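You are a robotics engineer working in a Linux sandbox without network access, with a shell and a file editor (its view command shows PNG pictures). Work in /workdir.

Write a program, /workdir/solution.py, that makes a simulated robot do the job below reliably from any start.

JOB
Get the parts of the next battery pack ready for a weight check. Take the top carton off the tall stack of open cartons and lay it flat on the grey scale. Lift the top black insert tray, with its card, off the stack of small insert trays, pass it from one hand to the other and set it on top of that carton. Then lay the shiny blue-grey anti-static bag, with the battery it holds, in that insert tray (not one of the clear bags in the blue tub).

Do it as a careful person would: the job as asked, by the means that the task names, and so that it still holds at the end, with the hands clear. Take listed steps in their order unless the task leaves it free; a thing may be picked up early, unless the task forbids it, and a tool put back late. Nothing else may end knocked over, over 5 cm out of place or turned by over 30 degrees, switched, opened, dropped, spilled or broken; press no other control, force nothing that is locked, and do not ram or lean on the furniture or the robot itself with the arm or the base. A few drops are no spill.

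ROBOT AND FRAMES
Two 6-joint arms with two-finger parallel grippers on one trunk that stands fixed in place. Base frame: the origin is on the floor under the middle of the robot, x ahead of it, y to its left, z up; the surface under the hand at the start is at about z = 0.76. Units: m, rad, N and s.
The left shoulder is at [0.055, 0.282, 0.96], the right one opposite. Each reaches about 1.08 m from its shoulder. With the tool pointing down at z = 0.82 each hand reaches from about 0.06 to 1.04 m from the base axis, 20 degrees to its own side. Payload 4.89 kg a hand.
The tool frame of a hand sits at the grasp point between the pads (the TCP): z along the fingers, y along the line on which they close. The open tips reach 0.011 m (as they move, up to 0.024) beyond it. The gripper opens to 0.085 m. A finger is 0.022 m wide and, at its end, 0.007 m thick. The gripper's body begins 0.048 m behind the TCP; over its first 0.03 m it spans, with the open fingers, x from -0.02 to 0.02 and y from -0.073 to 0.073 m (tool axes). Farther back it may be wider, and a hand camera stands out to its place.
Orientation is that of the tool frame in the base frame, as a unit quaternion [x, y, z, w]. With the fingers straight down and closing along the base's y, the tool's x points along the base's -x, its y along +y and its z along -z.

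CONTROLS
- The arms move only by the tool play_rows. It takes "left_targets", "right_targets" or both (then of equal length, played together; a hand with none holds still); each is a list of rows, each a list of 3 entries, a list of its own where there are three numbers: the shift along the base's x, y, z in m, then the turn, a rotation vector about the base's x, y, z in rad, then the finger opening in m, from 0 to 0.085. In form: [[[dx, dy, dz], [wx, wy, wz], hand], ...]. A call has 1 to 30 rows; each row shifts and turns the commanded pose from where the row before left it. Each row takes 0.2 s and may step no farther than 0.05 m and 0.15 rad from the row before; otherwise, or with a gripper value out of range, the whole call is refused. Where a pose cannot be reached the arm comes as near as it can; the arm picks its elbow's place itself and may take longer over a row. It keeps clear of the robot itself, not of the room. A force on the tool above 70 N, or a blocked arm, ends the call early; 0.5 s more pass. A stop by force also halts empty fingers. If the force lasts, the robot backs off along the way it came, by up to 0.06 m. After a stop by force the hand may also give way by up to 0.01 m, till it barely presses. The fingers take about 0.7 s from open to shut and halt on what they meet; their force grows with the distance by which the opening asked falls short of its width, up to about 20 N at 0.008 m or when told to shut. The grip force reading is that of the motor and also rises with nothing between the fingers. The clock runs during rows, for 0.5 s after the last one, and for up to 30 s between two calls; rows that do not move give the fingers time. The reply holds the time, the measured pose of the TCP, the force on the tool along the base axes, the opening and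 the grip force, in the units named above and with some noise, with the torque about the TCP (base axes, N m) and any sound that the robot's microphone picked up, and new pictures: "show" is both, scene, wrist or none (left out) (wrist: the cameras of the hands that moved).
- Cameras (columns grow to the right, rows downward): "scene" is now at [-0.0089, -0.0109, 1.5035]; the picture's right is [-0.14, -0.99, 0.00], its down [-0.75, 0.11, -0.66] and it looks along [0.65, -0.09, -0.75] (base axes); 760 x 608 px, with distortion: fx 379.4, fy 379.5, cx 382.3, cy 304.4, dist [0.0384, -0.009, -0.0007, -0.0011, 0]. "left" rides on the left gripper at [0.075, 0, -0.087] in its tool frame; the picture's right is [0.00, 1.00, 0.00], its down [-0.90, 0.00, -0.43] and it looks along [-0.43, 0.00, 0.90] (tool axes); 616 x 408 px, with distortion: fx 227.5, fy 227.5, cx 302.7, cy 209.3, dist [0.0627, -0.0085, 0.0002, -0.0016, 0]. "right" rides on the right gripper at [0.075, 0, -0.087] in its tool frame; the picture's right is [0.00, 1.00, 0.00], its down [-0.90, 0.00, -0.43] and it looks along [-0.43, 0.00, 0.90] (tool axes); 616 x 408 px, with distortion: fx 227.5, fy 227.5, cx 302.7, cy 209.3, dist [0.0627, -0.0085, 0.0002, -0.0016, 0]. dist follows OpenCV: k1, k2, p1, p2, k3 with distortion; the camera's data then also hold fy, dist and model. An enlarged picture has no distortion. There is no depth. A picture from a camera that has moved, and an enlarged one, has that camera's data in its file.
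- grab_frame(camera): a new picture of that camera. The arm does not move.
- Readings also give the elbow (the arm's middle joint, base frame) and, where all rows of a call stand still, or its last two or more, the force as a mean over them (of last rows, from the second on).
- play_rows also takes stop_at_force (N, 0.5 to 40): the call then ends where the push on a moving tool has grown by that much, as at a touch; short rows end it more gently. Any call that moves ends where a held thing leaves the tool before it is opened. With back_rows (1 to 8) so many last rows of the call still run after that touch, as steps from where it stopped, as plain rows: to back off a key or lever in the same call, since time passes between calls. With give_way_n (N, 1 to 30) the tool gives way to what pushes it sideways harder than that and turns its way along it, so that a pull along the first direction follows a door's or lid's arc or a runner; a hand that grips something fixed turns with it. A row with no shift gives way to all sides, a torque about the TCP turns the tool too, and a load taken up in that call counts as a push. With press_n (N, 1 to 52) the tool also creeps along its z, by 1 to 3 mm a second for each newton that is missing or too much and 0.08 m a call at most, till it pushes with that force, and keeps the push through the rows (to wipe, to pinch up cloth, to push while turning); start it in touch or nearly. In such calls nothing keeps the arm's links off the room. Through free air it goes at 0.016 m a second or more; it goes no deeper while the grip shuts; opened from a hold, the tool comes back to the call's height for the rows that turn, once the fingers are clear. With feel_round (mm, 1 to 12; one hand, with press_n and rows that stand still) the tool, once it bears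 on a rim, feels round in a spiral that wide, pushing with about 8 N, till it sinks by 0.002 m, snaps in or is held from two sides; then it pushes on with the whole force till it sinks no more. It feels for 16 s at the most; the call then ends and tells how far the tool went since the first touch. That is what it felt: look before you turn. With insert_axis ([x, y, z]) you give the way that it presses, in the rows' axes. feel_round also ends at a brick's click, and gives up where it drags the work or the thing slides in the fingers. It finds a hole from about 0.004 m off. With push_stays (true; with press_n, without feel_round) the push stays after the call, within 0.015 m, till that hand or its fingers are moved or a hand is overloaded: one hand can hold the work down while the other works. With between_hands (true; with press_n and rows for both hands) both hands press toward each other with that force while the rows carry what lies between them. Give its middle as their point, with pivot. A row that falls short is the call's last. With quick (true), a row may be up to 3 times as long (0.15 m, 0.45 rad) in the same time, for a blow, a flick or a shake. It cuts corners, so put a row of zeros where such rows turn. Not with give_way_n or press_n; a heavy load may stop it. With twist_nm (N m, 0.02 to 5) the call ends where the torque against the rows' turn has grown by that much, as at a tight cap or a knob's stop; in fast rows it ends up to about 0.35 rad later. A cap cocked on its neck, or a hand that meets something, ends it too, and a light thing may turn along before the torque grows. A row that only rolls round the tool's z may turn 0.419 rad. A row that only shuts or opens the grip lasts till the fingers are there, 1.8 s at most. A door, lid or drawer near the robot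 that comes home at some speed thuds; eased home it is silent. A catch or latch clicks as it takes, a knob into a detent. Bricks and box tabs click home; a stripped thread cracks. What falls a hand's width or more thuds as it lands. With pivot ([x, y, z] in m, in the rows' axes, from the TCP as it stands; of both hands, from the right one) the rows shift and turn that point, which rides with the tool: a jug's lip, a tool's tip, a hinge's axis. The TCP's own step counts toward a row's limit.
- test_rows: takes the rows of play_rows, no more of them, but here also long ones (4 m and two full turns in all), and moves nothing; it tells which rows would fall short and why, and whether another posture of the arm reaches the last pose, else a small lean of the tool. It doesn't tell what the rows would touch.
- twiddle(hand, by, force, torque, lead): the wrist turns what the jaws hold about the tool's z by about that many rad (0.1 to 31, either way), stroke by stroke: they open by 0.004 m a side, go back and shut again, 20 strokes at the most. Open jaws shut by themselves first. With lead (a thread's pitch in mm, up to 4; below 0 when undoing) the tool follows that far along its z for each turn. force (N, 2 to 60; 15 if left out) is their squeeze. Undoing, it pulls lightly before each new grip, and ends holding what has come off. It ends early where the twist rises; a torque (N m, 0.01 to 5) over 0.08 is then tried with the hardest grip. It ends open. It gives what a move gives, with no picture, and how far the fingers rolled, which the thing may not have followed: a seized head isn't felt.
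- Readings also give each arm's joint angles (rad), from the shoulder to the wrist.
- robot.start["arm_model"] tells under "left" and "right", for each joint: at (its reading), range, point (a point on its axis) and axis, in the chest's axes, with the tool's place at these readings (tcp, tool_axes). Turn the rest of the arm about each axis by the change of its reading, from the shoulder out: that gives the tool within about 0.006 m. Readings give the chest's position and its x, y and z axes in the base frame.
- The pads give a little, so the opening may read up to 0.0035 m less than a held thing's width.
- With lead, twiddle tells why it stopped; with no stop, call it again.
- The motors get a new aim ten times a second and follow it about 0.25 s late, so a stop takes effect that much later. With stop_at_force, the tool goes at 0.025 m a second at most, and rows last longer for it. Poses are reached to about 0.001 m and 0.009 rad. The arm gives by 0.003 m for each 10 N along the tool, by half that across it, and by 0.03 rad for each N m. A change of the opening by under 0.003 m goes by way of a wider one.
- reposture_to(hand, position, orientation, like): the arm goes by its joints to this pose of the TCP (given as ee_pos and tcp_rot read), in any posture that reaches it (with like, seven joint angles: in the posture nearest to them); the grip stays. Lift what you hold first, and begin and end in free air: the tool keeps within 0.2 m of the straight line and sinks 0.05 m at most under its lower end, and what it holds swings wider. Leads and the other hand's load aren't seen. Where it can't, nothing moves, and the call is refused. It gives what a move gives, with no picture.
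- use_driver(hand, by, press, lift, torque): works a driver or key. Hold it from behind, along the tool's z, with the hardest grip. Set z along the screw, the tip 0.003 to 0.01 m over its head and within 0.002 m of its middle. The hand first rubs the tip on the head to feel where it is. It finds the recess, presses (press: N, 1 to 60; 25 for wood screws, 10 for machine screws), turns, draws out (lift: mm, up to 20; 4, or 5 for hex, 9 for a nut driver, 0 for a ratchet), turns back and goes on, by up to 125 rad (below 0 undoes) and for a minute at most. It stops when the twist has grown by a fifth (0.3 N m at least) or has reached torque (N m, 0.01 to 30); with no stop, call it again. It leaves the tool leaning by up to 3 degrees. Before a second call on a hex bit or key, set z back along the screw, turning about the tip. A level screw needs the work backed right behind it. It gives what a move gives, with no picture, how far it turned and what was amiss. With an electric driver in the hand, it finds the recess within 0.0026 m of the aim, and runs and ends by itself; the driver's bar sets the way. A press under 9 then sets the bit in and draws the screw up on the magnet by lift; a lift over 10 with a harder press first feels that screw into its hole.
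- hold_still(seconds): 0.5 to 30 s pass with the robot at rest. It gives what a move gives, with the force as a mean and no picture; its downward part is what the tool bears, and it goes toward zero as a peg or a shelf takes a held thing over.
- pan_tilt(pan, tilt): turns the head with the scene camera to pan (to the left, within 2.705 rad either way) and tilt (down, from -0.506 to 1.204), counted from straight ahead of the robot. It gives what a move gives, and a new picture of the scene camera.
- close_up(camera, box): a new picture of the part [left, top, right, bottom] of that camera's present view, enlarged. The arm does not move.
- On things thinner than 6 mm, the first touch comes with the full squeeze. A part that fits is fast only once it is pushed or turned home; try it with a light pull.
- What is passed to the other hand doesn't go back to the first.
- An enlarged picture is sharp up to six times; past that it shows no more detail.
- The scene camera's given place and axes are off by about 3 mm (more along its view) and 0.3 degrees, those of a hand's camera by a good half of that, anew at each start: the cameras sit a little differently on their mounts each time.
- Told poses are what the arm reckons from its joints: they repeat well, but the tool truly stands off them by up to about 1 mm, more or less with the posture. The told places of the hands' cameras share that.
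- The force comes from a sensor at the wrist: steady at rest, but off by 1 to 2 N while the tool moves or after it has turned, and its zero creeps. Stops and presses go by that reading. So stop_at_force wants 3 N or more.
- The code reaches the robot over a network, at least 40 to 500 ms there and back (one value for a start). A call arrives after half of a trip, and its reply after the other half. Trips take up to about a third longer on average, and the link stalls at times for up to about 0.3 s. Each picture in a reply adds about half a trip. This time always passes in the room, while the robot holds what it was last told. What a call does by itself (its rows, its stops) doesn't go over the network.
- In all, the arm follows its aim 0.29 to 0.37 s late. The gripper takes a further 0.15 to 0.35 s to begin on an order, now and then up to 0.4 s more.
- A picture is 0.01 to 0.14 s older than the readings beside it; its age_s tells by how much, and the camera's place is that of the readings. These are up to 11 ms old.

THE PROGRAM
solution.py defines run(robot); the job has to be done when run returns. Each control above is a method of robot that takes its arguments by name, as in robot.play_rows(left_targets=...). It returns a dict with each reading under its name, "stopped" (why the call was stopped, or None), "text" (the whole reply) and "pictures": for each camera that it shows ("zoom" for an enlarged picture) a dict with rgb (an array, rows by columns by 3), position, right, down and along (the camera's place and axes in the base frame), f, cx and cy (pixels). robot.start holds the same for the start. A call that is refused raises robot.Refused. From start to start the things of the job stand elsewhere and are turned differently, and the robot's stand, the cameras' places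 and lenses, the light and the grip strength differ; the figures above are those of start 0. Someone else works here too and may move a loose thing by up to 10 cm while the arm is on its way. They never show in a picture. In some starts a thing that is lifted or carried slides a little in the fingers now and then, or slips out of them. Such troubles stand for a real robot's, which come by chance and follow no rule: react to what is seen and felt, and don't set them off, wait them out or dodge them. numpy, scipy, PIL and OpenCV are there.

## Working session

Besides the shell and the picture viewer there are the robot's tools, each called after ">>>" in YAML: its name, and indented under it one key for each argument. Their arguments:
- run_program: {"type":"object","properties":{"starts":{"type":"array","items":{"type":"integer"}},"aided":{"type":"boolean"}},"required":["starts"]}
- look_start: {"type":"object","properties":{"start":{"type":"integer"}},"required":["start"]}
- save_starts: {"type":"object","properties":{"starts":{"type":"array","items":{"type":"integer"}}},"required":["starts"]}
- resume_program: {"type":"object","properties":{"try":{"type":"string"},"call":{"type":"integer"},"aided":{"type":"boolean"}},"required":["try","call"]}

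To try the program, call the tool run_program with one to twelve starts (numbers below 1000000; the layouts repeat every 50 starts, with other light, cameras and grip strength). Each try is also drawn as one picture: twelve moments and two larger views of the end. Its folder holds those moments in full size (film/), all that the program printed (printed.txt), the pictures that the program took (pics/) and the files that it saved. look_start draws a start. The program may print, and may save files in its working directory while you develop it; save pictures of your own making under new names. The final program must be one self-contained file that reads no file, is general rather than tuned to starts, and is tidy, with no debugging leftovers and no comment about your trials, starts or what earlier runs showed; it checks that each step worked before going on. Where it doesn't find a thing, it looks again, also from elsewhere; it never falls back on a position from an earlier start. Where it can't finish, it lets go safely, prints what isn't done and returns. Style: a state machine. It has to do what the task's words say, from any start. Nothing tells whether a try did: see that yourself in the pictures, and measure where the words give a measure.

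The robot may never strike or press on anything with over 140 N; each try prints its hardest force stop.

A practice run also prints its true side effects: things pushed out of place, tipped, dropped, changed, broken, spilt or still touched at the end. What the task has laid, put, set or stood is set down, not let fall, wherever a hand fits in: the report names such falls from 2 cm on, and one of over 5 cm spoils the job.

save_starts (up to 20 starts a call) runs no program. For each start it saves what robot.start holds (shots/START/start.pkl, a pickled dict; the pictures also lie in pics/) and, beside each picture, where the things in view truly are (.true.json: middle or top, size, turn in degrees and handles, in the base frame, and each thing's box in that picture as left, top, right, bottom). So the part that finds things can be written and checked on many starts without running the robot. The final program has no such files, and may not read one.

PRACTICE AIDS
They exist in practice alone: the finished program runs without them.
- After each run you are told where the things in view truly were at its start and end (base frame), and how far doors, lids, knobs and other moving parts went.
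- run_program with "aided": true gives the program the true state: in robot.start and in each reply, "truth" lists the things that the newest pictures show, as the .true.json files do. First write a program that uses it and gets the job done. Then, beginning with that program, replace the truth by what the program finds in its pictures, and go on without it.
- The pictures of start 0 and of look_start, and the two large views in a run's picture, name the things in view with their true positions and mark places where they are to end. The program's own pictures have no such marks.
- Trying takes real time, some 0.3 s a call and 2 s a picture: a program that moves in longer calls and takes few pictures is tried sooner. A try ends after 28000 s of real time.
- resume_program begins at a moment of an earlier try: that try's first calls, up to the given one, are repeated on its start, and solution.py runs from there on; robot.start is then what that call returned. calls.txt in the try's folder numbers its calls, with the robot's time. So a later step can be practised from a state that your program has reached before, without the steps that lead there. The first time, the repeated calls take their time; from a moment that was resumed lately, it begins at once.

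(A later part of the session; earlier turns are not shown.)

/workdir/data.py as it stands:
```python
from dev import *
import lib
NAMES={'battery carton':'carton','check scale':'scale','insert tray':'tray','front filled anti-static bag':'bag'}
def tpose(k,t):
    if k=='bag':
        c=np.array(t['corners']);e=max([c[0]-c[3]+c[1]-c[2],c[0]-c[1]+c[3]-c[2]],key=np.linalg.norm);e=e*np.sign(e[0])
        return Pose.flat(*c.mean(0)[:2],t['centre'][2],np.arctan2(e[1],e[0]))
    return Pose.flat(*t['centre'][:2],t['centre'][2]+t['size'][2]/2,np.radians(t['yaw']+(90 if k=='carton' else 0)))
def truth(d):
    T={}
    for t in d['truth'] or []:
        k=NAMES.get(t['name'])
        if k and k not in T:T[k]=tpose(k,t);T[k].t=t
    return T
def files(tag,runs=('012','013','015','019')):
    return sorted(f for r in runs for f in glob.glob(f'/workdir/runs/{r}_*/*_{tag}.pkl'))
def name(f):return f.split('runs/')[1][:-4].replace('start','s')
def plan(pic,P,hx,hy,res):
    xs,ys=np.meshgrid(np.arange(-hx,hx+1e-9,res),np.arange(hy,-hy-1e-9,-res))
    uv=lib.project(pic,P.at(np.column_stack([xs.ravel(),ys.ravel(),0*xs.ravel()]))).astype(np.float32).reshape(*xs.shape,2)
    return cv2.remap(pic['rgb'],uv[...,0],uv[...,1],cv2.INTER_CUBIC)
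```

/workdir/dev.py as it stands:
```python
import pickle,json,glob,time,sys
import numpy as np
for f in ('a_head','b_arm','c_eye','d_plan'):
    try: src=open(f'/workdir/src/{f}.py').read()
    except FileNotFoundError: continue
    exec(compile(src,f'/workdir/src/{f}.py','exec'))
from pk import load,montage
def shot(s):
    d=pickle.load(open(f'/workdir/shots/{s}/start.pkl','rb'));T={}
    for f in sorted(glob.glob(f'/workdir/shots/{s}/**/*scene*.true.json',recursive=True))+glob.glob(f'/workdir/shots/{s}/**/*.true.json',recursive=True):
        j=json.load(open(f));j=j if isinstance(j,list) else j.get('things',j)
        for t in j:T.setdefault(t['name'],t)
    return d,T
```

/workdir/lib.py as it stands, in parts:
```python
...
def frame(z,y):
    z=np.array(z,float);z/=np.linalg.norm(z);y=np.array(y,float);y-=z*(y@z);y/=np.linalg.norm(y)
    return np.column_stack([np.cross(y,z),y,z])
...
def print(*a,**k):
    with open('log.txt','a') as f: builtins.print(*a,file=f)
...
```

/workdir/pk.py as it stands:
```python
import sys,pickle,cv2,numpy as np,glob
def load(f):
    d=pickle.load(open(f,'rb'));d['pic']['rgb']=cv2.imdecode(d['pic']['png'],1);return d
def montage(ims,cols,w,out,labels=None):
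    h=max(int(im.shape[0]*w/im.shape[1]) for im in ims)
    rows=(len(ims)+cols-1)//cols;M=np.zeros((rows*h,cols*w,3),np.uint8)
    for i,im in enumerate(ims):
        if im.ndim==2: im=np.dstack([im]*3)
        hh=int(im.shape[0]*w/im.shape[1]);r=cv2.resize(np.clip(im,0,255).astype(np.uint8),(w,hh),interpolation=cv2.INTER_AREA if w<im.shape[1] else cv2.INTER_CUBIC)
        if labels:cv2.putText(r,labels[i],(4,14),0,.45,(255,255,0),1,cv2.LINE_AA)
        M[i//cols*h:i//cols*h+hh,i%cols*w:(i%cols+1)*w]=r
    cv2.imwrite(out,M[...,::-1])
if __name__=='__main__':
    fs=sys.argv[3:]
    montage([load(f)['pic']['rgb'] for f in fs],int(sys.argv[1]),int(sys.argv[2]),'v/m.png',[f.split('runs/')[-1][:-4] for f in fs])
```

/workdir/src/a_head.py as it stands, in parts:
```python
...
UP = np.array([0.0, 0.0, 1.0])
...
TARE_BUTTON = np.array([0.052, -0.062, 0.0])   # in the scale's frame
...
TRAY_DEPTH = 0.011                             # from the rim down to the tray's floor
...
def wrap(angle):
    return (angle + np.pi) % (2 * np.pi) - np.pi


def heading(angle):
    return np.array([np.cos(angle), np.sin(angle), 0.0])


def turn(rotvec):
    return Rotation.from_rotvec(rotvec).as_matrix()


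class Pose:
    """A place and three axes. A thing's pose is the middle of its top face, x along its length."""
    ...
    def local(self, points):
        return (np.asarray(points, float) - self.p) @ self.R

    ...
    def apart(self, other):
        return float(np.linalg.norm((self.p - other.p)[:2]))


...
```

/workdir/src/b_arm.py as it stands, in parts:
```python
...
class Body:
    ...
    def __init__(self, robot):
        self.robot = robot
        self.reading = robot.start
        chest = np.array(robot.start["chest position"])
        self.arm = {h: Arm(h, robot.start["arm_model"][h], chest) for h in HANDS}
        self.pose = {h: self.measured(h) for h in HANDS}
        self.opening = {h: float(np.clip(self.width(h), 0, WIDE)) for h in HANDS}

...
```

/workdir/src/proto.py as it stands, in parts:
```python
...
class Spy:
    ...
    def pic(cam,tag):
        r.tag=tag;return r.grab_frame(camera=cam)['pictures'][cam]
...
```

View /workdir/v/m.png

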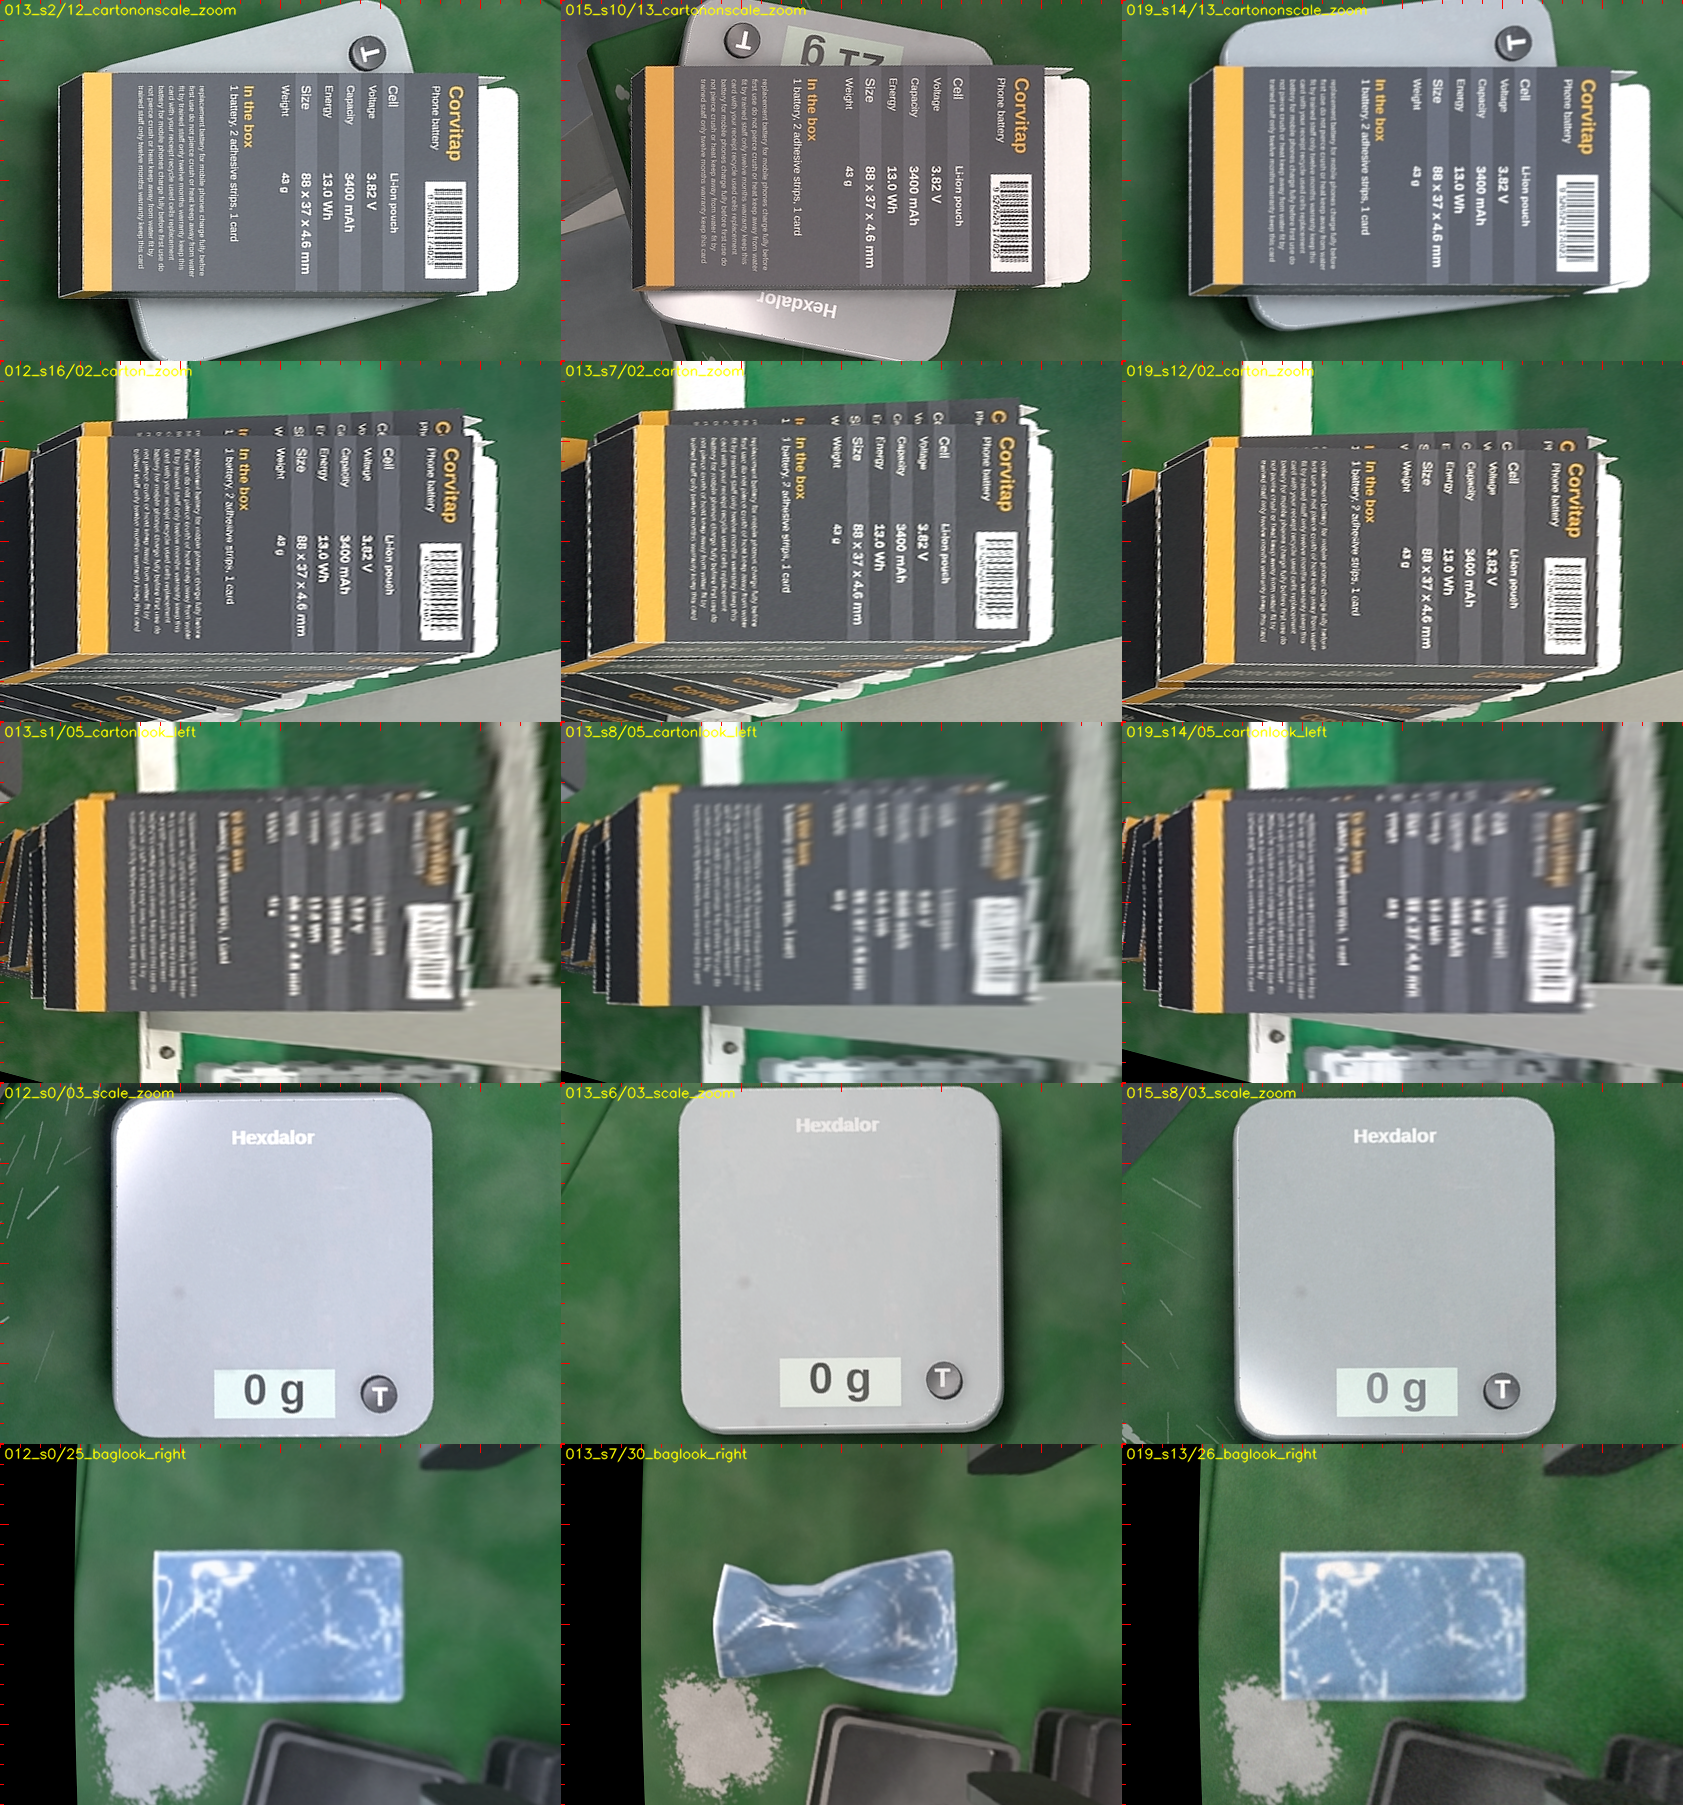

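```bash
cd /workdir; python3 pk.py 5 380 runs/01[59]_start*/*scalehover_zoom* runs/019_start{12,20,9}/01_survey* runs/013_start{2,5}/01_survey*
```

```text
(no output)
```

View /workdir/v/m.png

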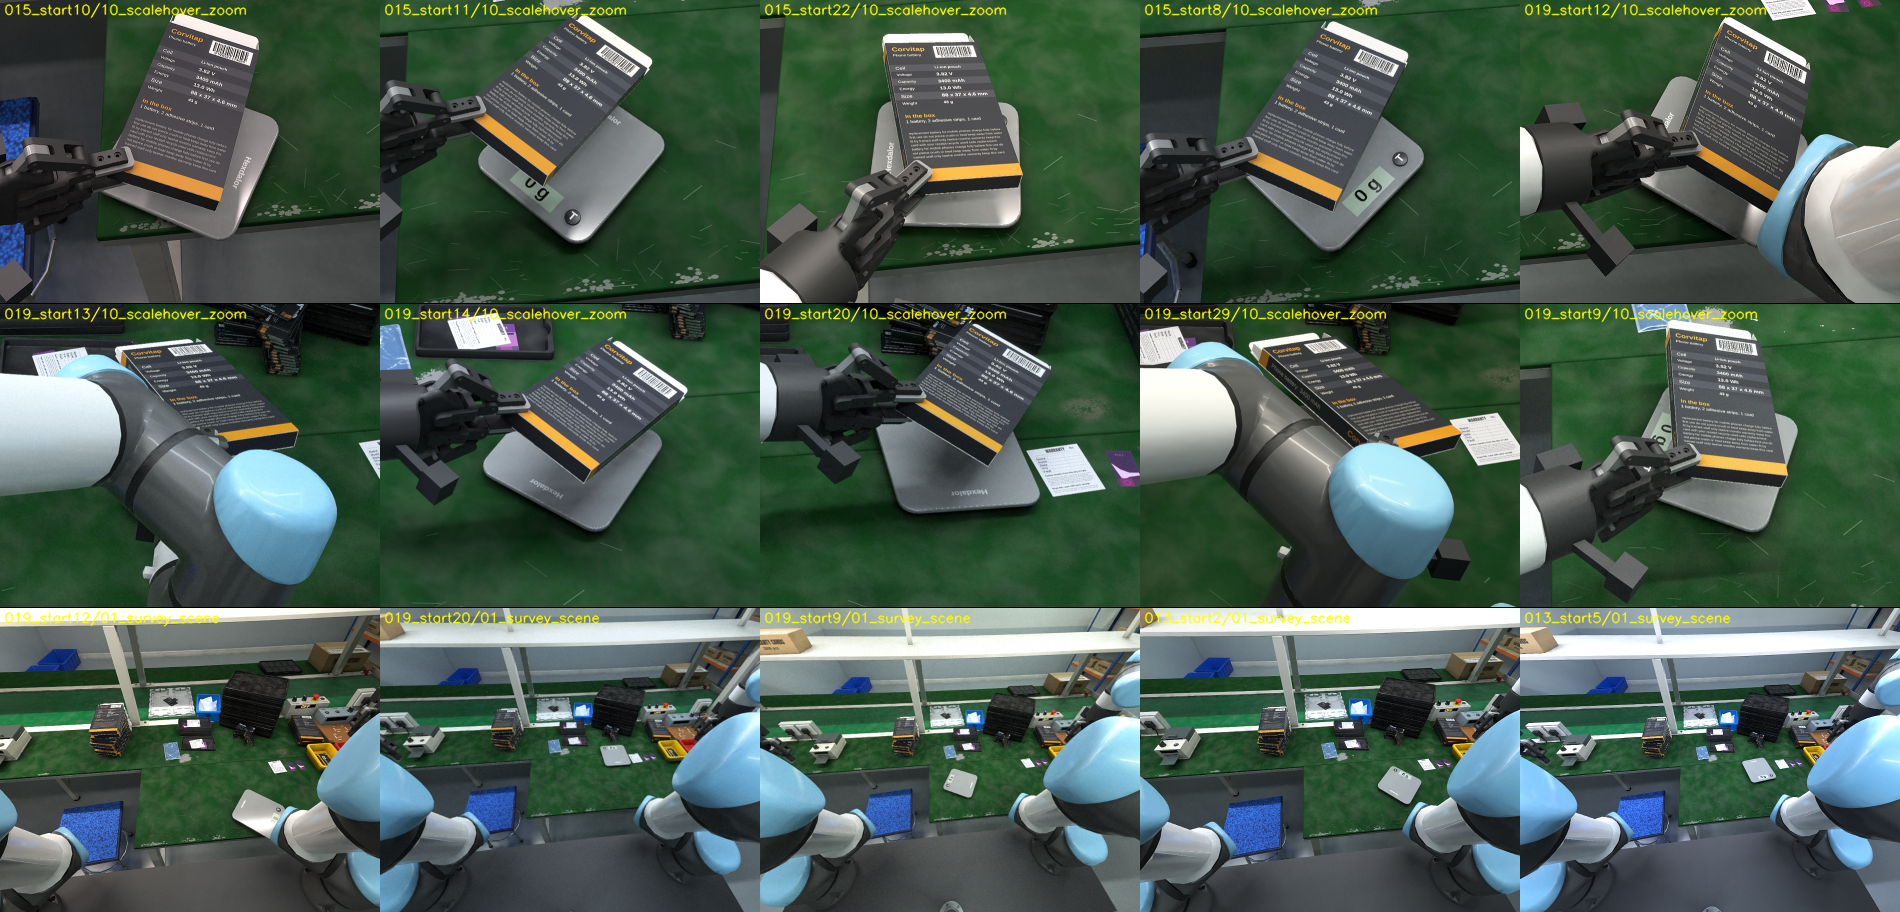

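```bash
cd /workdir; cat > src/c_eye.py <<'E'
# -------------------------------------------------------------------- vision

LIGHT, PLAIN, ORANGE, BLUE = range(4)   # the cues of a picture; plain is whatever isn't the bench's green


class View:
    """A picture as cues, with the camera that took it. A hand's camera needs the fingers' opening."""

    def __init__(self, picture, opening=None):
        self.camera = Pose(picture["position"], np.column_stack([picture[k] for k in ("right", "down", "along")]))
        self.focal = (picture["f"], picture.get("fy") or picture["f"])
        self.centre = (picture["cx"], picture["cy"])
        self.dist = np.zeros(5) if picture.get("dist") is None else picture["dist"]
        r, g, b = np.asarray(picture["rgb"], np.float32).transpose(2, 0, 1)
        level = np.sqrt(np.maximum(r, np.maximum(g, b)) + 10)
        self.cues = np.dstack([np.sqrt((r + g + b) / 3),
                               2.5 - np.clip((g - np.maximum(r, b)) / level, 0, 2.5),
                               np.maximum(np.minimum(r - b, 3 * (r - g)) / level / 3, 0),
                               np.maximum((b - (r + g) / 2) / level / 1.5, 0)])
        self.hidden = np.zeros(r.shape, bool)
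        if opening is not None:
            aside = np.abs(np.arange(r.shape[1]) - self.centre[0]) / self.focal[0]
            below = (np.arange(r.shape[0]) - self.centre[1]) / self.focal[1]
            tip = 4.2 * opening
            skyline = np.interp(aside, [tip - 0.04, tip - 0.03, tip + 0.15, tip + 0.35, 1.35], [0.62, 0.06, 0.06, 0.28, 0.5])
            self.hidden = below[:, None] > skyline
        self.blurred = {}

    def pixels(self, seen):
        """Columns and rows of points given in the camera's frame."""
        depth = np.maximum(seen[..., 2], 1e-3)
        x, y = np.clip(seen[..., 0] / depth, -1.7, 1.7), np.clip(seen[..., 1] / depth, -1.4, 1.4)
        k1, k2, p1, p2, k3 = map(float, self.dist)
        r = x * x + y * y
        gain = 1 + r * (k1 + r * (k2 + r * k3)) + 2 * (p1 * y + p2 * x)
        return self.centre[0] + self.focal[0] * (x * gain + p2 * r), self.centre[1] + self.focal[1] * (y * gain + p1 * r)

    def grain(self, point):
        """The size of a pixel at the point."""
        return float(np.linalg.norm(point - self.camera.p)) / self.focal[0]

    def sample(self, seen, blur):
        """The blurred cues at a table of points in the camera's frame; NaN where they are out of sight."""
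        blur = round(2 ** (round(2 * np.log2(blur)) / 2), 2)
        if blur not in self.blurred:
            self.blurred[blur] = cv2.GaussianBlur(self.cues, (0, 0), blur)
            self.blurred[blur][self.hidden] = np.nan
        u, v = self.pixels(seen.astype(np.float32))
        return cv2.remap(self.blurred[blur], np.float32(u), np.float32(v), cv2.INTER_LINEAR, borderValue=(np.nan,) * 4)


def outline(x0, x1, y0, y1, z, cue, weight=1.0, radius=0.0, wall=0, sides="xXyY", spacing=0.007):
    """Probes along a rectangle's sides, across which the cue rises inward (outward for a negative weight).

    Each is a row of place, inward direction, normal of the wall that has to face the camera
    (wall 1: it looks inward, -1: outward, 0: none), cue and weight.
    """
    rows = []
    for name, start, end, inward in (("x", (x0, y0), (x0, y1), (1, 0)), ("X", (x1, y0), (x1, y1), (-1, 0)),
                                     ("y", (x0, y0), (x1, y0), (0, 1)), ("Y", (x0, y1), (x1, y1), (0, -1))):
        span = np.subtract(end, start)
        length = np.linalg.norm(span)
        count = max(3, round((length - 2 * radius) / spacing))
        for s in radius + (np.arange(count) + 0.5) / count * (length - 2 * radius) if name in sides else ():
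            rows.append([*start + s / length * span, z, *inward, 0, *np.multiply(wall, inward), wall == 0, cue, weight])
    return rows


def spot(x, y, radius, cue, weight, count=8):
    """Probes round a small disc."""
    return [[*(x, y, 0) - radius * heading(a), *heading(a), *UP, cue, weight]
            for a in np.arange(count) * 2 * np.pi / count]


class Looks:
    """What a thing looks like: probes across its edges, and a mark on it where one cue is strong."""

    def __init__(self, probes, mark=(0, 0, 0), cue=LIGHT, least=0.0, period=2 * np.pi, good=0.4):
        self.probes = np.array(probes, np.float32)
        self.mark, self.cue, self.least = np.array(mark, float), cue, least
        self.period = period
        self.good = good

    def scores(self, views, places, axes, reach, every=1):
        """For each pose, how well the views show the edges, from -1 to 1; reach is the blur in metres."""
        probes = self.probes[::every]
        at, inward, normal, cue, weight = probes[:, :3], probes[:, 3:6], probes[:, 6:9], probes[:, 9], probes[:, 10]
        count = len(probes)
        total, weights = np.zeros(len(places)), np.zeros(len(places))
        for view in views:
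            grain = view.grain(places.mean(axis=0))
            step = max(reach, grain)
            origin = view.camera.local(places).astype(np.float32)[:, None]
            into_camera = (axes.transpose(0, 2, 1) @ view.camera.R).astype(np.float32)
            cues = view.sample(np.vstack([at + step * inward, at - step * inward]) @ into_camera + origin,
                               0.6 * step / grain)
            rise = (cues[:, :count] - cues[:, count:])[:, np.arange(count), cue.astype(int)]
            eye = -(origin @ into_camera.transpose(0, 2, 1))[:, 0]
            facing = eye @ normal.T - (at * normal).sum(axis=1) > 0.04 * np.linalg.norm(eye, axis=1)[:, None]
            shown = facing & ~np.isnan(rise)
            total += np.where(shown, rise / (1 + np.abs(rise)), 0) @ weight
            weights += np.maximum(shown @ np.abs(weight), 0.7 * facing @ np.abs(weight))
        return total / np.maximum(weights, 1e-6)

    def score(self, views, pose):
        return float(self.scores(views, pose.p[None], pose.R[None], 0.0012)[0])

    def fit(self, views, guess, shift=0.006, depth=0.0, yaw=0.08, tilt=0.0, reach=0.005):
        """The best pose near the guess, with its score. The spreads say how freely it may move."""
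        random = np.random.default_rng(0)
        ray = guess.p - views[0].camera.p
        ways = np.array([guess.R[:, 0], guess.R[:, 1], ray / np.linalg.norm(ray)])
        spread = np.array([shift, shift, depth, tilt, tilt, yaw])
        mean, shape = np.zeros(6), np.eye(6)
        for blur in np.maximum(reach * 0.85 ** np.arange(20), 0.0012):
            trials = mean + random.standard_normal((120, 6)) @ np.linalg.cholesky(shape).T
            moves = trials * spread
            scores = self.scores(views, guess.p + moves[:, :3] @ ways, guess.R @ turn(moves[:, 3:]), blur)
            best = trials[np.argsort(-scores)[:14]] - mean
            mean, shape = mean + best.mean(axis=0), 0.35 * shape + 0.65 * best.T @ best / len(best)
        move = mean * spread
        pose = Pose(guess.p + move[:3] @ ways, guess.R @ turn(move[3:]))
        return self.score(views, pose), pose

    def pick(self, views, places, axes, reach, count, apart):
        """The best few of many poses, no two of them alike."""
        scores = np.concatenate([self.scores(views, places[i:i + 4000], axes[i:i + 4000], reach, every=2)
                                 for i in range(0, len(places), 4000)])
        marks = np.hstack([places, 0.05 * axes[:, :, 0]])
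        picked = []
        while len(picked) < count and scores.max() > 0:
            best = scores.argmax()
            picked.append(Pose(places[best], axes[best]))
            scores[np.linalg.norm(marks - marks[best], axis=1) < apart] = 0
        return picked

    def find(self, views, area, heights, count=4, tilt=0.0):
        """Level or tilted poses in the area (middle, radius), as (score, pose), the best first."""
        middle, radius = area
        steps = np.arange(-radius, radius, 0.01)
        grid = np.stack(np.meshgrid(middle[0] + steps, middle[1] + steps, heights), axis=-1).reshape(len(steps), -1, 3)
        strong = views[0].sample(views[0].camera.local(grid), 1.0)[..., self.cue] > self.least
        marks = grid[strong & (np.linalg.norm(grid[..., :2] - middle[:2], axis=-1) < radius)]
        if not len(marks):
            return []
        turns = turn(np.outer(np.arange(0, self.period - 0.01, np.pi / 12), UP))
        places = (marks[:, None] - turns @ self.mark).reshape(-1, 3)
        depth = np.ptp(heights) / len(heights)
        found = [self.fit(views, pose, depth=depth, tilt=tilt)
                 for pose in self.pick(views, places, np.tile(turns, (len(marks), 1, 1)), 0.008, count, 0.05)]
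        return sorted(found, key=lambda pair: -pair[0])


CARTON_LOOKS = Looks(
    outline(-0.099, -0.085, -0.0545, 0.0545, 0, ORANGE, sides="xX")
    + outline(-0.099, -0.085, -0.0545, 0.0545, 0, ORANGE, 2.0, sides="yY")
    + outline(0.072, 0.0925, -0.048, 0.0, 0, LIGHT, spacing=0.005)
    + outline(0.083, 0.092, 0.009, 0.048, 0, ORANGE, 0.5, sides="xX"),
    mark=(-0.092, 0, 0), cue=ORANGE, least=1.2)

SCALE_LOOKS = Looks(
    outline(-0.08, 0.08, -0.085, 0.085, 0, LIGHT, radius=0.014)
    + outline(-0.08, 0.08, -0.085, 0.085, 0, PLAIN, radius=0.014, wall=1)
    + outline(-0.08, 0.08, -0.085, 0.085, -0.012, PLAIN, radius=0.014, wall=-1)
    + spot(*TARE_BUTTON[:2], 0.009, LIGHT, -2.0),
    least=8.0)

CARD_LOOKS = Looks(outline(-0.036, 0.036, -0.032, 0.032, 0, LIGHT, spacing=0.005), least=10.0, period=np.pi)

TRAY_LOOKS = Looks(
    outline(-0.0855, 0.0815, -0.0425, 0.0425, 0, LIGHT, -1.0, radius=0.004, wall=1)
    + outline(-0.0845, 0.0805, -0.0415, 0.0415, -TRAY_DEPTH, LIGHT, radius=0.004, wall=1)
    + outline(-0.090, 0.090, -0.047, 0.047, 0, LIGHT, radius=0.006, wall=-1)
    + outline(-0.090, 0.090, -0.047, 0.047, 0, PLAIN, 0.7, radius=0.006, wall=1))

BAG_LOOKS = Looks(
    outline(-0.0625, 0.0625, -0.0375, 0.0375, 0, BLUE, radius=0.004)
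    + outline(-0.0625, 0.0625, -0.0375, 0.0375, 0, LIGHT, radius=0.004),
    cue=BLUE, least=1.2, period=np.pi)


E
cat > t1.py <<'E'
from data import *
AREA=(np.array([.55,0,0]),.85)
def err(p,t,per=2*np.pi):
    return '%s %+.1f'%((t.local(p.p)*1000).round().astype(int),np.degrees(wrap((p.yaw-t.yaw)*2*np.pi/per)*per/2/np.pi))
if __name__=='__main__':
  for f in files('survey_scene')[::2]:
    d=load(f);T=truth(d);v=[View(d['pic'])];print(name(f),d['pic']['f'])
    for k,L,hs in(('carton',CARTON_LOOKS,np.arange(.78,1.06,.04)),('scale',SCALE_LOOKS,[.778]),('bag',BAG_LOOKS,[.763])):
        t0=time.time();r=L.find(v,AREA,hs)
        print('  ',k,'%.1fs'%(time.time()-t0),' | '.join('%.2f %s'%(s,err(p,T[k],L.period)) for s,p in r[:3]))
    t0=time.time();r=CARD_LOOKS.find(v,AREA,[.77,.81,.85],8)
    print('   card %.1fs'%(time.time()-t0),' | '.join('%.2f %s'%(s,p.p.round(2)) for s,p in r[:5]))
E
python3 t1.py
```

```text
012_s0/01_survey_scene 379.4
   carton 0.3s 0.61 [  -2 -997 -128] -10.4 | 0.58 [-3 -1  2] -0.2 | 0.46 [-81 -39  66] -0.7
   scale 1.4s 0.68 [-3 -3  0] +0.3 | 0.62 [-3 -2  0] -179.6 | 0.35 [-2  3  0] -89.7
   bag 0.1s 0.66 [-1 -2 -1] +0.2 | 0.66 [-1 -2 -1] +0.1 | 0.35 [-683 -577   -1] +58.3
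   card 0.3s 0.84 [ 0.54 -0.47  0.79] | 0.81 [ 0.85 -0.1   0.83] | 0.81 [ 0.85 -0.1   0.83] | 0.81 [ 0.85 -0.1   0.83] | 0.79 [ 0.72 -0.11  0.79]
013_s1/01_survey_scene 340.2
   carton 0.2s 0.61 [   1 -988 -124] -10.1 | 0.59 [-3  7  2] -0.2 | 0.59 [-3  7  2] -0.2
   scale 1.4s 0.69 [ 0 -2  0] +0.3 | 0.64 [ 0 -2  0] -179.6 | 0.39 [1 2 0] +90.5
   bag 0.1s 0.63 [ 1  4 -1] +0.7 | 0.63 [ 1  4 -1] +0.6 | 0.28 [-689 -548   -1] -18.3
   card 0.3s 0.85 [ 0.54 -0.46  0.79] | 0.82 [ 0.86 -0.09  0.82] | 0.82 [ 0.86 -0.09  0.83] | 0.82 [ 0.86 -0.09  0.82] | 0.81 [ 0.73 -0.1   0.79]
013_s3/01_survey_scene 321.4
   carton 0.1s 0.58 [   3 -985 -121] -10.8 | 0.58 [   2 -984 -121] -10.7 | 0.54 [3 3 5] -1.2
   scale 1.5s 0.69 [-9 -1  0] +0.6 | 0.64 [-9 -1  0] -179.4 | 0.47 [-8  4  0] +90.2
   bag 0.1s 0.63 [10  0 -1] +0.2 | 0.63 [10  0 -1] +0.2 | 0.31 [-704 -572   -1] -38.5
   card 0.3s 0.81 [ 0.86 -0.14  0.83] | 0.81 [ 0.86 -0.14  0.83] | 0.81 [ 0.86 -0.14  0.83] | 0.80 [ 0.73 -0.15  0.8 ] | 0.80 [ 0.73 -0.15  0.8 ]
013_s5/01_survey_scene 292.0
   carton 0.1s 0.59 [   2 -989 -126] -10.3 | 0.59 [   3 -990 -127] -10.3 | 0.56 [-1  5  3] -0.6
   scale 2.3s 0.71 [2 4 0] +0.3 | 0.65 [2 4 0] +180.0 | 0.49 [1 3 0] -90.2
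   bag 0.2s 0.68 [ 3  2 -1] +0.6 | 0.68 [ 3  2 -1] +0.7 | 0.32 [-719 -570   -1] -41.8
   card 0.4s 0.85 [ 0.55 -0.52  0.78] | 0.85 [ 0.55 -0.52  0.78] | 0.85 [ 0.55 -0.52  0.78] | 0.82 [ 0.88 -0.15  0.82] | 0.82 [ 0.88 -0.15  0.82]
013_s7/01_survey_scene 290.5
   carton 0.2s 0.52 [-4  6  1] -0.4 | 0.52 [-4  6  1] -0.6 | 0.52 [-3  6  0] -0.5
   scale 1.8s 0.67 [-2 -4  0] -0.1 | 0.62 [-1 -5  0] +179.9 | 0.48 [-1 -5  0] -90.0
   bag 0.1s 0.65 [-1  6 -1] +0.8 | 0.65 [-1  6 -1] +0.8 | 0.37 [-686 -553   -1] +55.1
   card 0.3s 0.84 [ 0.55 -0.51  0.78] | 0.84 [ 0.55 -0.51  0.78] | 0.82 [ 0.86 -0.14  0.82] | 0.82 [ 0.86 -0.14  0.82] | 0.80 [ 0.72 -0.15  0.79]
015_s10/01_survey_scene 335.3
   carton 0.2s 0.59 [   1 -991 -128] -10.6 | 0.58 [-3  4  8] -0.5 | 0.58 [-4  3  9] -0.5
   scale 1.4s 0.67 [-1 -4  0] -0.4 | 0.61 [-2 -3  0] +179.6 | 0.32 [0 1 0] -93.0
   bag 0.1s 0.63 [ 6  2 -1] +0.4 | 0.63 [ 6  2 -1] +0.4 | 0.32 [-772 -563   -1] -30.2
   card 0.3s 0.82 [ 0.91 -0.14  0.83] | 0.82 [ 0.91 -0.14  0.83] | 0.82 [ 0.91 -0.14  0.83] | 0.81 [ 0.78 -0.15  0.79] | 0.81 [ 0.78 -0.15  0.79]
015_s20/01_survey_scene 311.3
   carton 0.2s 0.54 [  -1 -987 -121] -11.2 | 0.53 [ 4 -2 11] -0.5 | 0.53 [ 4 -2 11] -0.4
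   scale 1.5s 0.64 [ -3 -12   0] -1.2 | 0.59 [ -3 -12   0] +178.8 | 0.41 [ -1 -11   0] -92.1
   bag 0.1s 0.63 [15 -2 -1] -0.5 | 0.63 [15 -2 -1] -0.5 | 0.35 [ 267 -312   -1] -10.6
   card 0.3s 0.81 [ 0.6  -0.47  0.79] | 0.79 [ 0.89 -0.1   0.85] | 0.79 [ 0.89 -0.1   0.85] | 0.78 [ 0.76 -0.1   0.81] | 0.78 [ 0.76 -0.1   0.82]
015_s8/01_survey_scene 376.3
   carton 0.2s 0.60 [   0 -994 -131] -9.9 | 0.60 [  -1 -994 -131] -9.9 | 0.58 [-4  5  3] -0.6
   scale 1.3s 0.69 [-3 -1  0] +0.4 | 0.63 [-3 -1  0] -179.6 | 0.34 [-3  4  0] -90.0
   bag 0.1s 0.63 [-2  2 -1] +0.4 | 0.63 [-2  2 -1] +0.4 | 0.36 [-242  709   -1] +32.1
   card 0.3s 0.84 [ 0.54 -0.46  0.79] | 0.84 [ 0.54 -0.46  0.79] | 0.81 [ 0.85 -0.1   0.83] | 0.81 [ 0.85 -0.1   0.83] | 0.81 [ 0.85 -0.1   0.83]
019_s13/01_survey_scene 282.6
   carton 0.2s 0.53 [   0 -988 -127] -10.7 | 0.53 [   0 -988 -127] -10.7 | 0.52 [10  7 -5] -0.4
   scale 1.7s 0.67 [-4 -1  0] +0.4 | 0.62 [-4 -1  0] -179.2 | 0.49 [-4 -2  0] +91.1
   bag 0.1s 0.63 [ 3  2 -1] +0.5 | 0.63 [ 3  2 -1] +0.4 | 0.39 [ 253 -304   -1] -13.7
   card 0.3s 0.83 [ 0.53 -0.45  0.8 ] | 0.83 [ 0.53 -0.45  0.8 ] | 0.79 [ 0.71 -0.1   0.81] | 0.79 [ 0.71 -0.1   0.81] | 0.79 [ 0.71 -0.1   0.81]
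019_s20/01_survey_scene 311.3
   carton 0.2s 0.54 [  -1 -987 -121] -11.2 | 0.53 [ 4 -2 11] -0.4 | 0.53 [ 4 -2 11] -0.4
   scale 1.5s 0.64 [ -3 -12   0] -1.2 | 0.59 [ -3 -12   0] +178.8 | 0.40 [ -1 -11   0] -92.1
   bag 0.1s 0.63 [15 -2 -1] -0.4 | 0.63 [15 -2 -1] -0.5 | 0.35 [ 267 -312   -1] -10.7
   card 0.3s 0.81 [ 0.6  -0.46  0.79] | 0.80 [ 0.89 -0.1   0.85] | 0.79 [ 0.89 -0.1   0.85] | 0.78 [ 0.76 -0.1   0.81] | 0.78 [ 0.76 -0.1   0.82]
019_s9/01_survey_scene 287.5
   carton 0.1s 0.54 [   1 -985 -124] -11.5 | 0.54 [   1 -985 -124] -11.3 | 0.53 [2 0 7] -0.6
   scale 1.9s 0.68 [-9 -3  0] -0.1 | 0.62 [-9 -3  0] +179.9 | 0.44 [-8 -9  0] +91.3
   bag 0.1s 0.63 [10 -2 -1] +0.2 | 0.63 [10 -2 -1] +0.2 | 0.36 [ 257 -317   -1] -13.7
   card 0.3s 0.83 [ 0.54 -0.56  0.8 ] | 0.83 [ 0.54 -0.56  0.8 ] | 0.80 [ 0.86 -0.2   0.83] | 0.80 [ 0.86 -0.2   0.83] | 0.80 [ 0.86 -0.2   0.83]
```

```bash
cd /workdir; python3 - <<'E'
s=open('src/c_eye.py').read()
s=s.replace("""        marks = np.hstack([places, 0.05 * axes[:, :, 0]])
""","""        rays = places - views[0].camera.p
        ranges = np.linalg.norm(rays, axis=1, keepdims=True)
        phase = np.arctan2(axes[:, 1, 0], axes[:, 0, 0]) * 2 * np.pi / self.period
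        marks = np.column_stack([rays / ranges * ranges.mean(), 0.05 * np.cos(phase), 0.05 * np.sin(phase)])
""")
s+='''def find_trays(views, area, heights, count=4, tilt=0.0):
    """The trays that hold a card, as (score, pose), the best first. The card leads to the rim round it."""
    along, across, turned, end = (a.ravel() for a in np.meshgrid(
        np.arange(-0.051, 0.052, 0.003), np.arange(-0.012, 0.013, 0.003), np.arange(-0.3, 0.31, 0.05), np.arange(4) * np.pi / 2))
    axes = turn(np.outer(turned + end, UP))
    places = np.einsum("nij,nj->ni", axes, np.column_stack([along, across, np.full(along.size, TRAY_DEPTH - 0.003)]))
    found, cards = [], []
    for score, card in CARD_LOOKS.find(views, area, heights, count, tilt):
        if score > CARD_LOOKS.good and all(card.apart(other) > 0.02 for other in cards):
            cards.append(card)
            guesses = TRAY_LOOKS.pick(views, card.at(places), card.R @ axes, 0.003, 4, 0.008)
            fits = [TRAY_LOOKS.fit(views, guess, 0.002, 5 * views[0].grain(card.p), 0.03, min(tilt, 0.05), 0.003) for guess in guesses]
            found += sorted(fits, key=lambda pair: -pair[0])[:1]
    return sorted(found, key=lambda pair: -pair[0])


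'''
s=s.replace("least=10.0, period=np.pi)","least=10.0, period=np.pi, good=0.55)")
open('src/c_eye.py','w').write(s)
E
cat > t2.py <<'E'
from t1 import *
def stats(E):
    E=np.array(E);print('   n',len(E),'mean',E.mean(0).round(2),'\n        sd',E.std(0).round(2),'\n       min',E.min(0).round(2),'\n       max',E.max(0).round(2))
np.set_printoptions(suppress=True,linewidth=160)
def ev(s,p,t,per=2*np.pi):return [s,*(t.local(p.p)*1000),np.degrees(wrap((p.yaw-t.yaw)*2*np.pi/per)*per/2/np.pi),np.degrees(p.tilt)-t.t.get('tilt',0)]
if __name__=='__main__':
  for tag,tilt in(('tray_zoom',0),('traylook_right',0),('traylook_right',.15),('traypass_left',.15),('traylaid_right',.15),('trayoncarton_zoom',0)):
    E=[];t0=time.time()
    for f in files(tag):
        d=load(f);T=truth(d)
        if 'tray' not in T or T['tray'].t['tilt']>5:continue
        t=T['tray'];v=[View(d['pic'],None if 'zoom' in tag else .085)]
        r=find_trays(v,(t.p+[.02,-.02,0],.12),[.77,.80,.83],tilt=tilt)
        r=[x for x in r if x[1].apart(t)<.05]
        if not r:print('miss',name(f));continue
        e=ev(*r[0],t,np.pi)
        if np.abs(e[1:4]).max()>(15 if 'zoom' in tag else 5) or abs(e[5])>3:print(name(f),np.round(e,2))
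        E.append(e+[abs(wrap(r[0][1].yaw-t.yaw))>1])
    print(tag,tilt,'%.1fs'%((time.time()-t0)/len(E)));stats(E)
E
python3 t2.py
```

```text
012_s0/04_tray_zoom [  0.36   1.09 -28.47  21.22   0.59   0.  ]
012_s16/04_tray_zoom [  0.37  -2.24 -22.87  16.38   0.08   0.  ]
013_s1/04_tray_zoom [  0.37  -5.94 -24.56  19.82   1.04   0.  ]
013_s2/04_tray_zoom [  0.39  -3.54 -20.61  14.52  -0.48   0.  ]
013_s3/04_tray_zoom [  0.37  -4.83 -20.71  24.13   0.15   0.  ]
013_s4/04_tray_zoom [  0.37  -3.83 -21.51  15.33   0.15   0.  ]
013_s5/04_tray_zoom [  0.37  -5.79 -26.97  23.01   0.14   0.  ]
013_s6/04_tray_zoom [  0.37  -4.79 -26.12  23.43  -0.09   0.  ]
013_s7/04_tray_zoom [  0.4   -8.21 -21.84  13.29   0.06   0.  ]
013_s8/04_tray_zoom [  0.39  -2.7  -23.86  16.53   0.41   0.  ]
015_s10/04_tray_zoom [  0.36  -3.95 -20.89  19.4    0.17   0.  ]
015_s11/04_tray_zoom [  0.37  -2.61 -27.09  25.1   -0.39   0.  ]
015_s20/04_tray_zoom [  0.46  -6.76  -1.24 -17.37  88.35   0.  ]
015_s22/04_tray_zoom [  0.37  -9.47 -20.07   5.19   0.21   0.  ]
015_s8/04_tray_zoom [  0.39  -2.73 -23.43  16.3    0.39   0.  ]
019_s13/04_tray_zoom [  0.38  -2.97 -17.55  14.41   0.41   0.  ]
019_s14/04_tray_zoom [  0.37  -0.2  -22.78  20.44  -0.3    0.  ]
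019_s20/04_tray_zoom [  0.46  -6.85  -1.37 -17.28  88.36   0.  ]
019_s29/04_tray_zoom [  0.38  -3.05 -20.75  20.04   0.34   0.  ]
019_s9/04_tray_zoom [  0.36  -4.12 -19.77  22.4    0.07   0.  ]
tray_zoom 0 0.7s
   n 21 mean [  0.38  -3.65 -20.35  14.57   8.57   0.     0.1 ] 
        sd [ 0.03  3.36  6.93 11.41 25.89  0.    0.29] 
       min [  0.36  -9.47 -28.47 -17.37  -0.48   0.     0.  ] 
       max [ 0.46  6.85 -1.24 25.1  88.36  0.    1.  ]
013_s5/13_traylook_right [0.62 3.09 2.45 5.29 0.14 0.  ]
015_s11/14_traylook_right [ 0.64  3.8  -1.17  5.59  0.01  0.  ]
019_s12/14_traylook_right [ 0.63  2.64 -0.09  7.47 -0.05  0.  ]
019_s12/17_traylook_right [0.55 2.61 0.5  7.85 0.24 0.  ]
019_s14/14_traylook_right [ 0.59  1.41 -1.09  6.48 -0.04  0.  ]
019_s9/14_traylook_right [ 0.64  0.04 -1.47  5.51  0.02  0.  ]
traylook_right 0 0.6s
   n 22 mean [0.62 0.7  0.03 3.48 0.04 0.   0.  ] 
        sd [0.03 1.94 1.29 2.3  0.14 0.   0.  ] 
       min [ 0.55 -2.96 -2.56 -0.04 -0.16  0.    0.  ] 
       max [0.7  3.8  2.45 7.85 0.38 0.   0.  ]
013_s5/13_traylook_right [0.63 2.63 2.26 5.7  0.11 1.01]
015_s11/14_traylook_right [ 0.64  3.37 -1.13  5.97  0.01  0.77]
019_s12/14_traylook_right [ 0.63  2.24 -0.18  7.78 -0.09  0.74]
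019_s12/17_traylook_right [0.55 2.27 0.59 8.13 0.27 0.8 ]
019_s14/14_traylook_right [ 0.59  0.92 -1.34  6.92 -0.09  1.24]
019_s9/14_traylook_right [ 0.64 -0.17 -1.39  5.65  0.01  0.5 ]
traylook_right 0.15 0.6s
   n 22 mean [ 0.62  0.34 -0.04  3.79  0.02  0.79  0.  ] 
        sd [0.03 1.93 1.29 2.29 0.15 0.22 0.  ] 
       min [ 0.55 -3.44 -2.74  0.11 -0.17  0.39  0.  ] 
       max [0.7  3.37 2.26 8.13 0.38 1.24 0.  ]
012_s0/16_traypass_left [  0.68   4.47   7.17 -12.76  -1.54   5.7 ]
012_s16/16_traypass_left [ 0.68  2.72  4.79 -5.31 -2.43  5.29]
013_s1/16_traypass_left [  0.67   6.29   7.48 -14.64  -1.73   5.33]
013_s2/16_traypass_left [  0.7    8.81   5.75 -14.28  -2.2    6.23]
013_s3/19_traypass_left [  0.69   5.38   6.67 -12.74  -1.73   6.06]
013_s4/16_traypass_left [  0.7    6.05   7.14 -14.16  -1.61   6.02]
013_s5/16_traypass_left [  0.67   5.82   6.43 -15.43  -2.14   5.24]
013_s6/16_traypass_left [ 0.69  1.9   6.97 -9.07 -1.43  5.57]
013_s7/16_traypass_left [ 0.68 -2.97  0.35  6.09 -0.58  7.11]
015_s10/20_traypass_left [  0.66   4.14   4.44 -13.11  -1.71   5.79]
015_s11/17_traypass_left [  0.67   4.95   8.66 -13.94  -1.81   6.08]
015_s22/17_traypass_left [ 0.67  5.19  5.56 -8.93 -1.9  10.03]
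015_s8/17_traypass_left [ 0.63  2.95  5.87 -5.91 -1.68  7.87]
019_s13/17_traypass_left [  0.64  48.33   7.74 -14.14  -0.63   6.52]
019_s14/17_traypass_left [  0.69   5.69   7.97 -11.38  -1.77   5.14]
019_s20/17_traypass_left [ 0.68 -3.24  1.59  1.95 -0.87  6.85]
019_s29/17_traypass_left [ 0.7  -1.18  3.32  3.11 -1.55  8.78]
019_s9/17_traypass_left [  0.61  49.16   6.24 -12.08  -0.96   1.53]
traypass_left 0.15 0.5s
   n 18 mean [ 0.67  8.58  5.79 -9.26 -1.57  6.17  0.17] 
        sd [ 0.02 14.54  2.14  6.48  0.5   1.7   0.37] 
       min [  0.61  -3.24   0.35 -15.43  -2.43   1.53   0.  ] 
       max [ 0.7  49.16  8.66  6.09 -0.58 10.03  1.  ]
012_s0/24_traylaid_right [ 0.59 -5.17 -1.41  4.84 -0.24  0.92]
013_s1/24_traylaid_right [ 0.63 -4.45  0.26  7.16  0.02  1.75]
013_s2/24_traylaid_right [ 0.61 -5.65 -0.28  3.02 -0.51  0.85]
013_s5/24_traylaid_right [ 0.6  -8.79  0.23  5.66  0.27  0.23]
013_s7/24_traylaid_right [ 0.6  -7.03  0.08  4.61  0.25  0.97]
013_s7/29_traylaid_right [ 0.61 -7.28  0.24  4.52  0.18  0.91]
013_s7/34_traylaid_right [ 0.6  -7.36  0.09  4.18  0.21  0.69]
015_s11/25_traylaid_right [ 0.59 -4.08  2.01  6.83 -0.24  0.25]
015_s22/30_traylaid_right [ 0.59 -4.94 -0.47  5.24 -0.41  0.43]
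015_s22/35_traylaid_right [ 0.59 -5.02 -0.67  5.12 -0.43  0.81]
015_s8/25_traylaid_right [ 0.58 -0.01 -1.95  5.37 -0.13  0.54]
019_s14/25_traylaid_right [ 0.59 -3.47 -1.51  7.76  0.04  0.08]
019_s29/25_traylaid_right [ 0.54 -3.13  1.28  5.86  0.09  0.74]
019_s9/25_traylaid_right [ 0.57 -5.99  2.62  5.76 -0.41  0.54]
traylaid_right 0.15 0.4s
   n 21 mean [ 0.59 -4.68  0.03  4.61 -0.16  0.7   0.86] 
        sd [0.03 1.95 1.25 1.71 0.26 0.42 0.35] 
       min [ 0.51 -8.79 -1.95  1.11 -0.51  0.08  0.  ] 
       max [ 0.63 -0.01  2.62  7.76  0.27  1.75  1.  ]
012_s0/23_trayoncarton_zoom [ 0.62 -5.9  -9.87 16.78 -0.11  0.  ]
013_s1/23_trayoncarton_zoom [ 0.65  9.8  -9.67 15.68  0.43  0.  ]
013_s3/26_trayoncarton_zoom [ 0.57 -2.9   1.67 16.97 -0.07  0.  ]
013_s5/23_trayoncarton_zoom [  0.57 -10.42  -7.39  17.86   0.54   0.  ]
013_s6/23_trayoncarton_zoom [ 0.63 -8.25 -7.14 18.22 -0.3   0.  ]
015_s10/27_trayoncarton_zoom [ 0.62 -6.94 -0.03 16.41 -0.18  0.  ]
015_s11/24_trayoncarton_zoom [ 0.63 -6.33 -2.15 16.16 -0.32  0.  ]
019_s29/24_trayoncarton_zoom [ 0.56  8.11 -9.75 17.47  0.18  0.  ]
trayoncarton_zoom 0 0.7s
   n 17 mean [ 0.59 -3.63 -3.79 13.92 -0.01  0.    0.06] 
        sd [0.05 6.72 4.69 3.66 0.27 0.   0.24] 
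       min [  0.45 -10.47  -9.87   4.18  -0.51   0.     0.  ] 
       max [ 0.65  9.8   7.24 18.22  0.54  0.    1.  ]
```

```bash
cd /workdir; cat >> t2.py <<'E'
def draw(pic,L,P,half=.12,up=3,gamma=.6):
    v=View(pic);u0,v0=v.pixels(v.camera.local(P.p));a=half/v.grain(P.p);k=330*up/(2*a)
    M=np.array([[k,0,-(u0-a)*k],[0,k,-(v0-.7*a)*k]]);im=cv2.warpAffine(pic['rgb'],M,(330*up,231*up),flags=cv2.INTER_CUBIC)
    im=(255*(im/255)**gamma).astype(np.uint8)
    if L:
      pr=L.probes;e=P.local(v.camera.p);ok=((e-pr[:,:3])*pr[:,6:9]).sum(1)>.04*np.linalg.norm(e)
      u,w=v.pixels(v.camera.local(P.at(pr[ok,:3])))
      for x,y,c in zip(u,w,pr[ok,9]):cv2.circle(im,(int(round(k*x+M[0,2])),int(round(k*y+M[1,2]))),1+(up>2),[(255,0,0),(255,255,0),(0,255,255),(255,0,255)][int(c)],-1)
    return im
E
python3 - <<'E'
from t2 import *
ims=[]
for f,h in(('019_start9/24_trayoncarton_zoom',.14),('015_start22/04_tray_zoom',.11),('015_start11/19_traypass2_left',.12),('015_start22/14_traylook_right',.16)):
    d=load('runs/'+f+'.pkl');ims.append(draw(d['pic'],TRAY_LOOKS,truth(d)['tray'],h))
montage(ims,2,990,'v/m.png')
E
```

```text
(no output)
```

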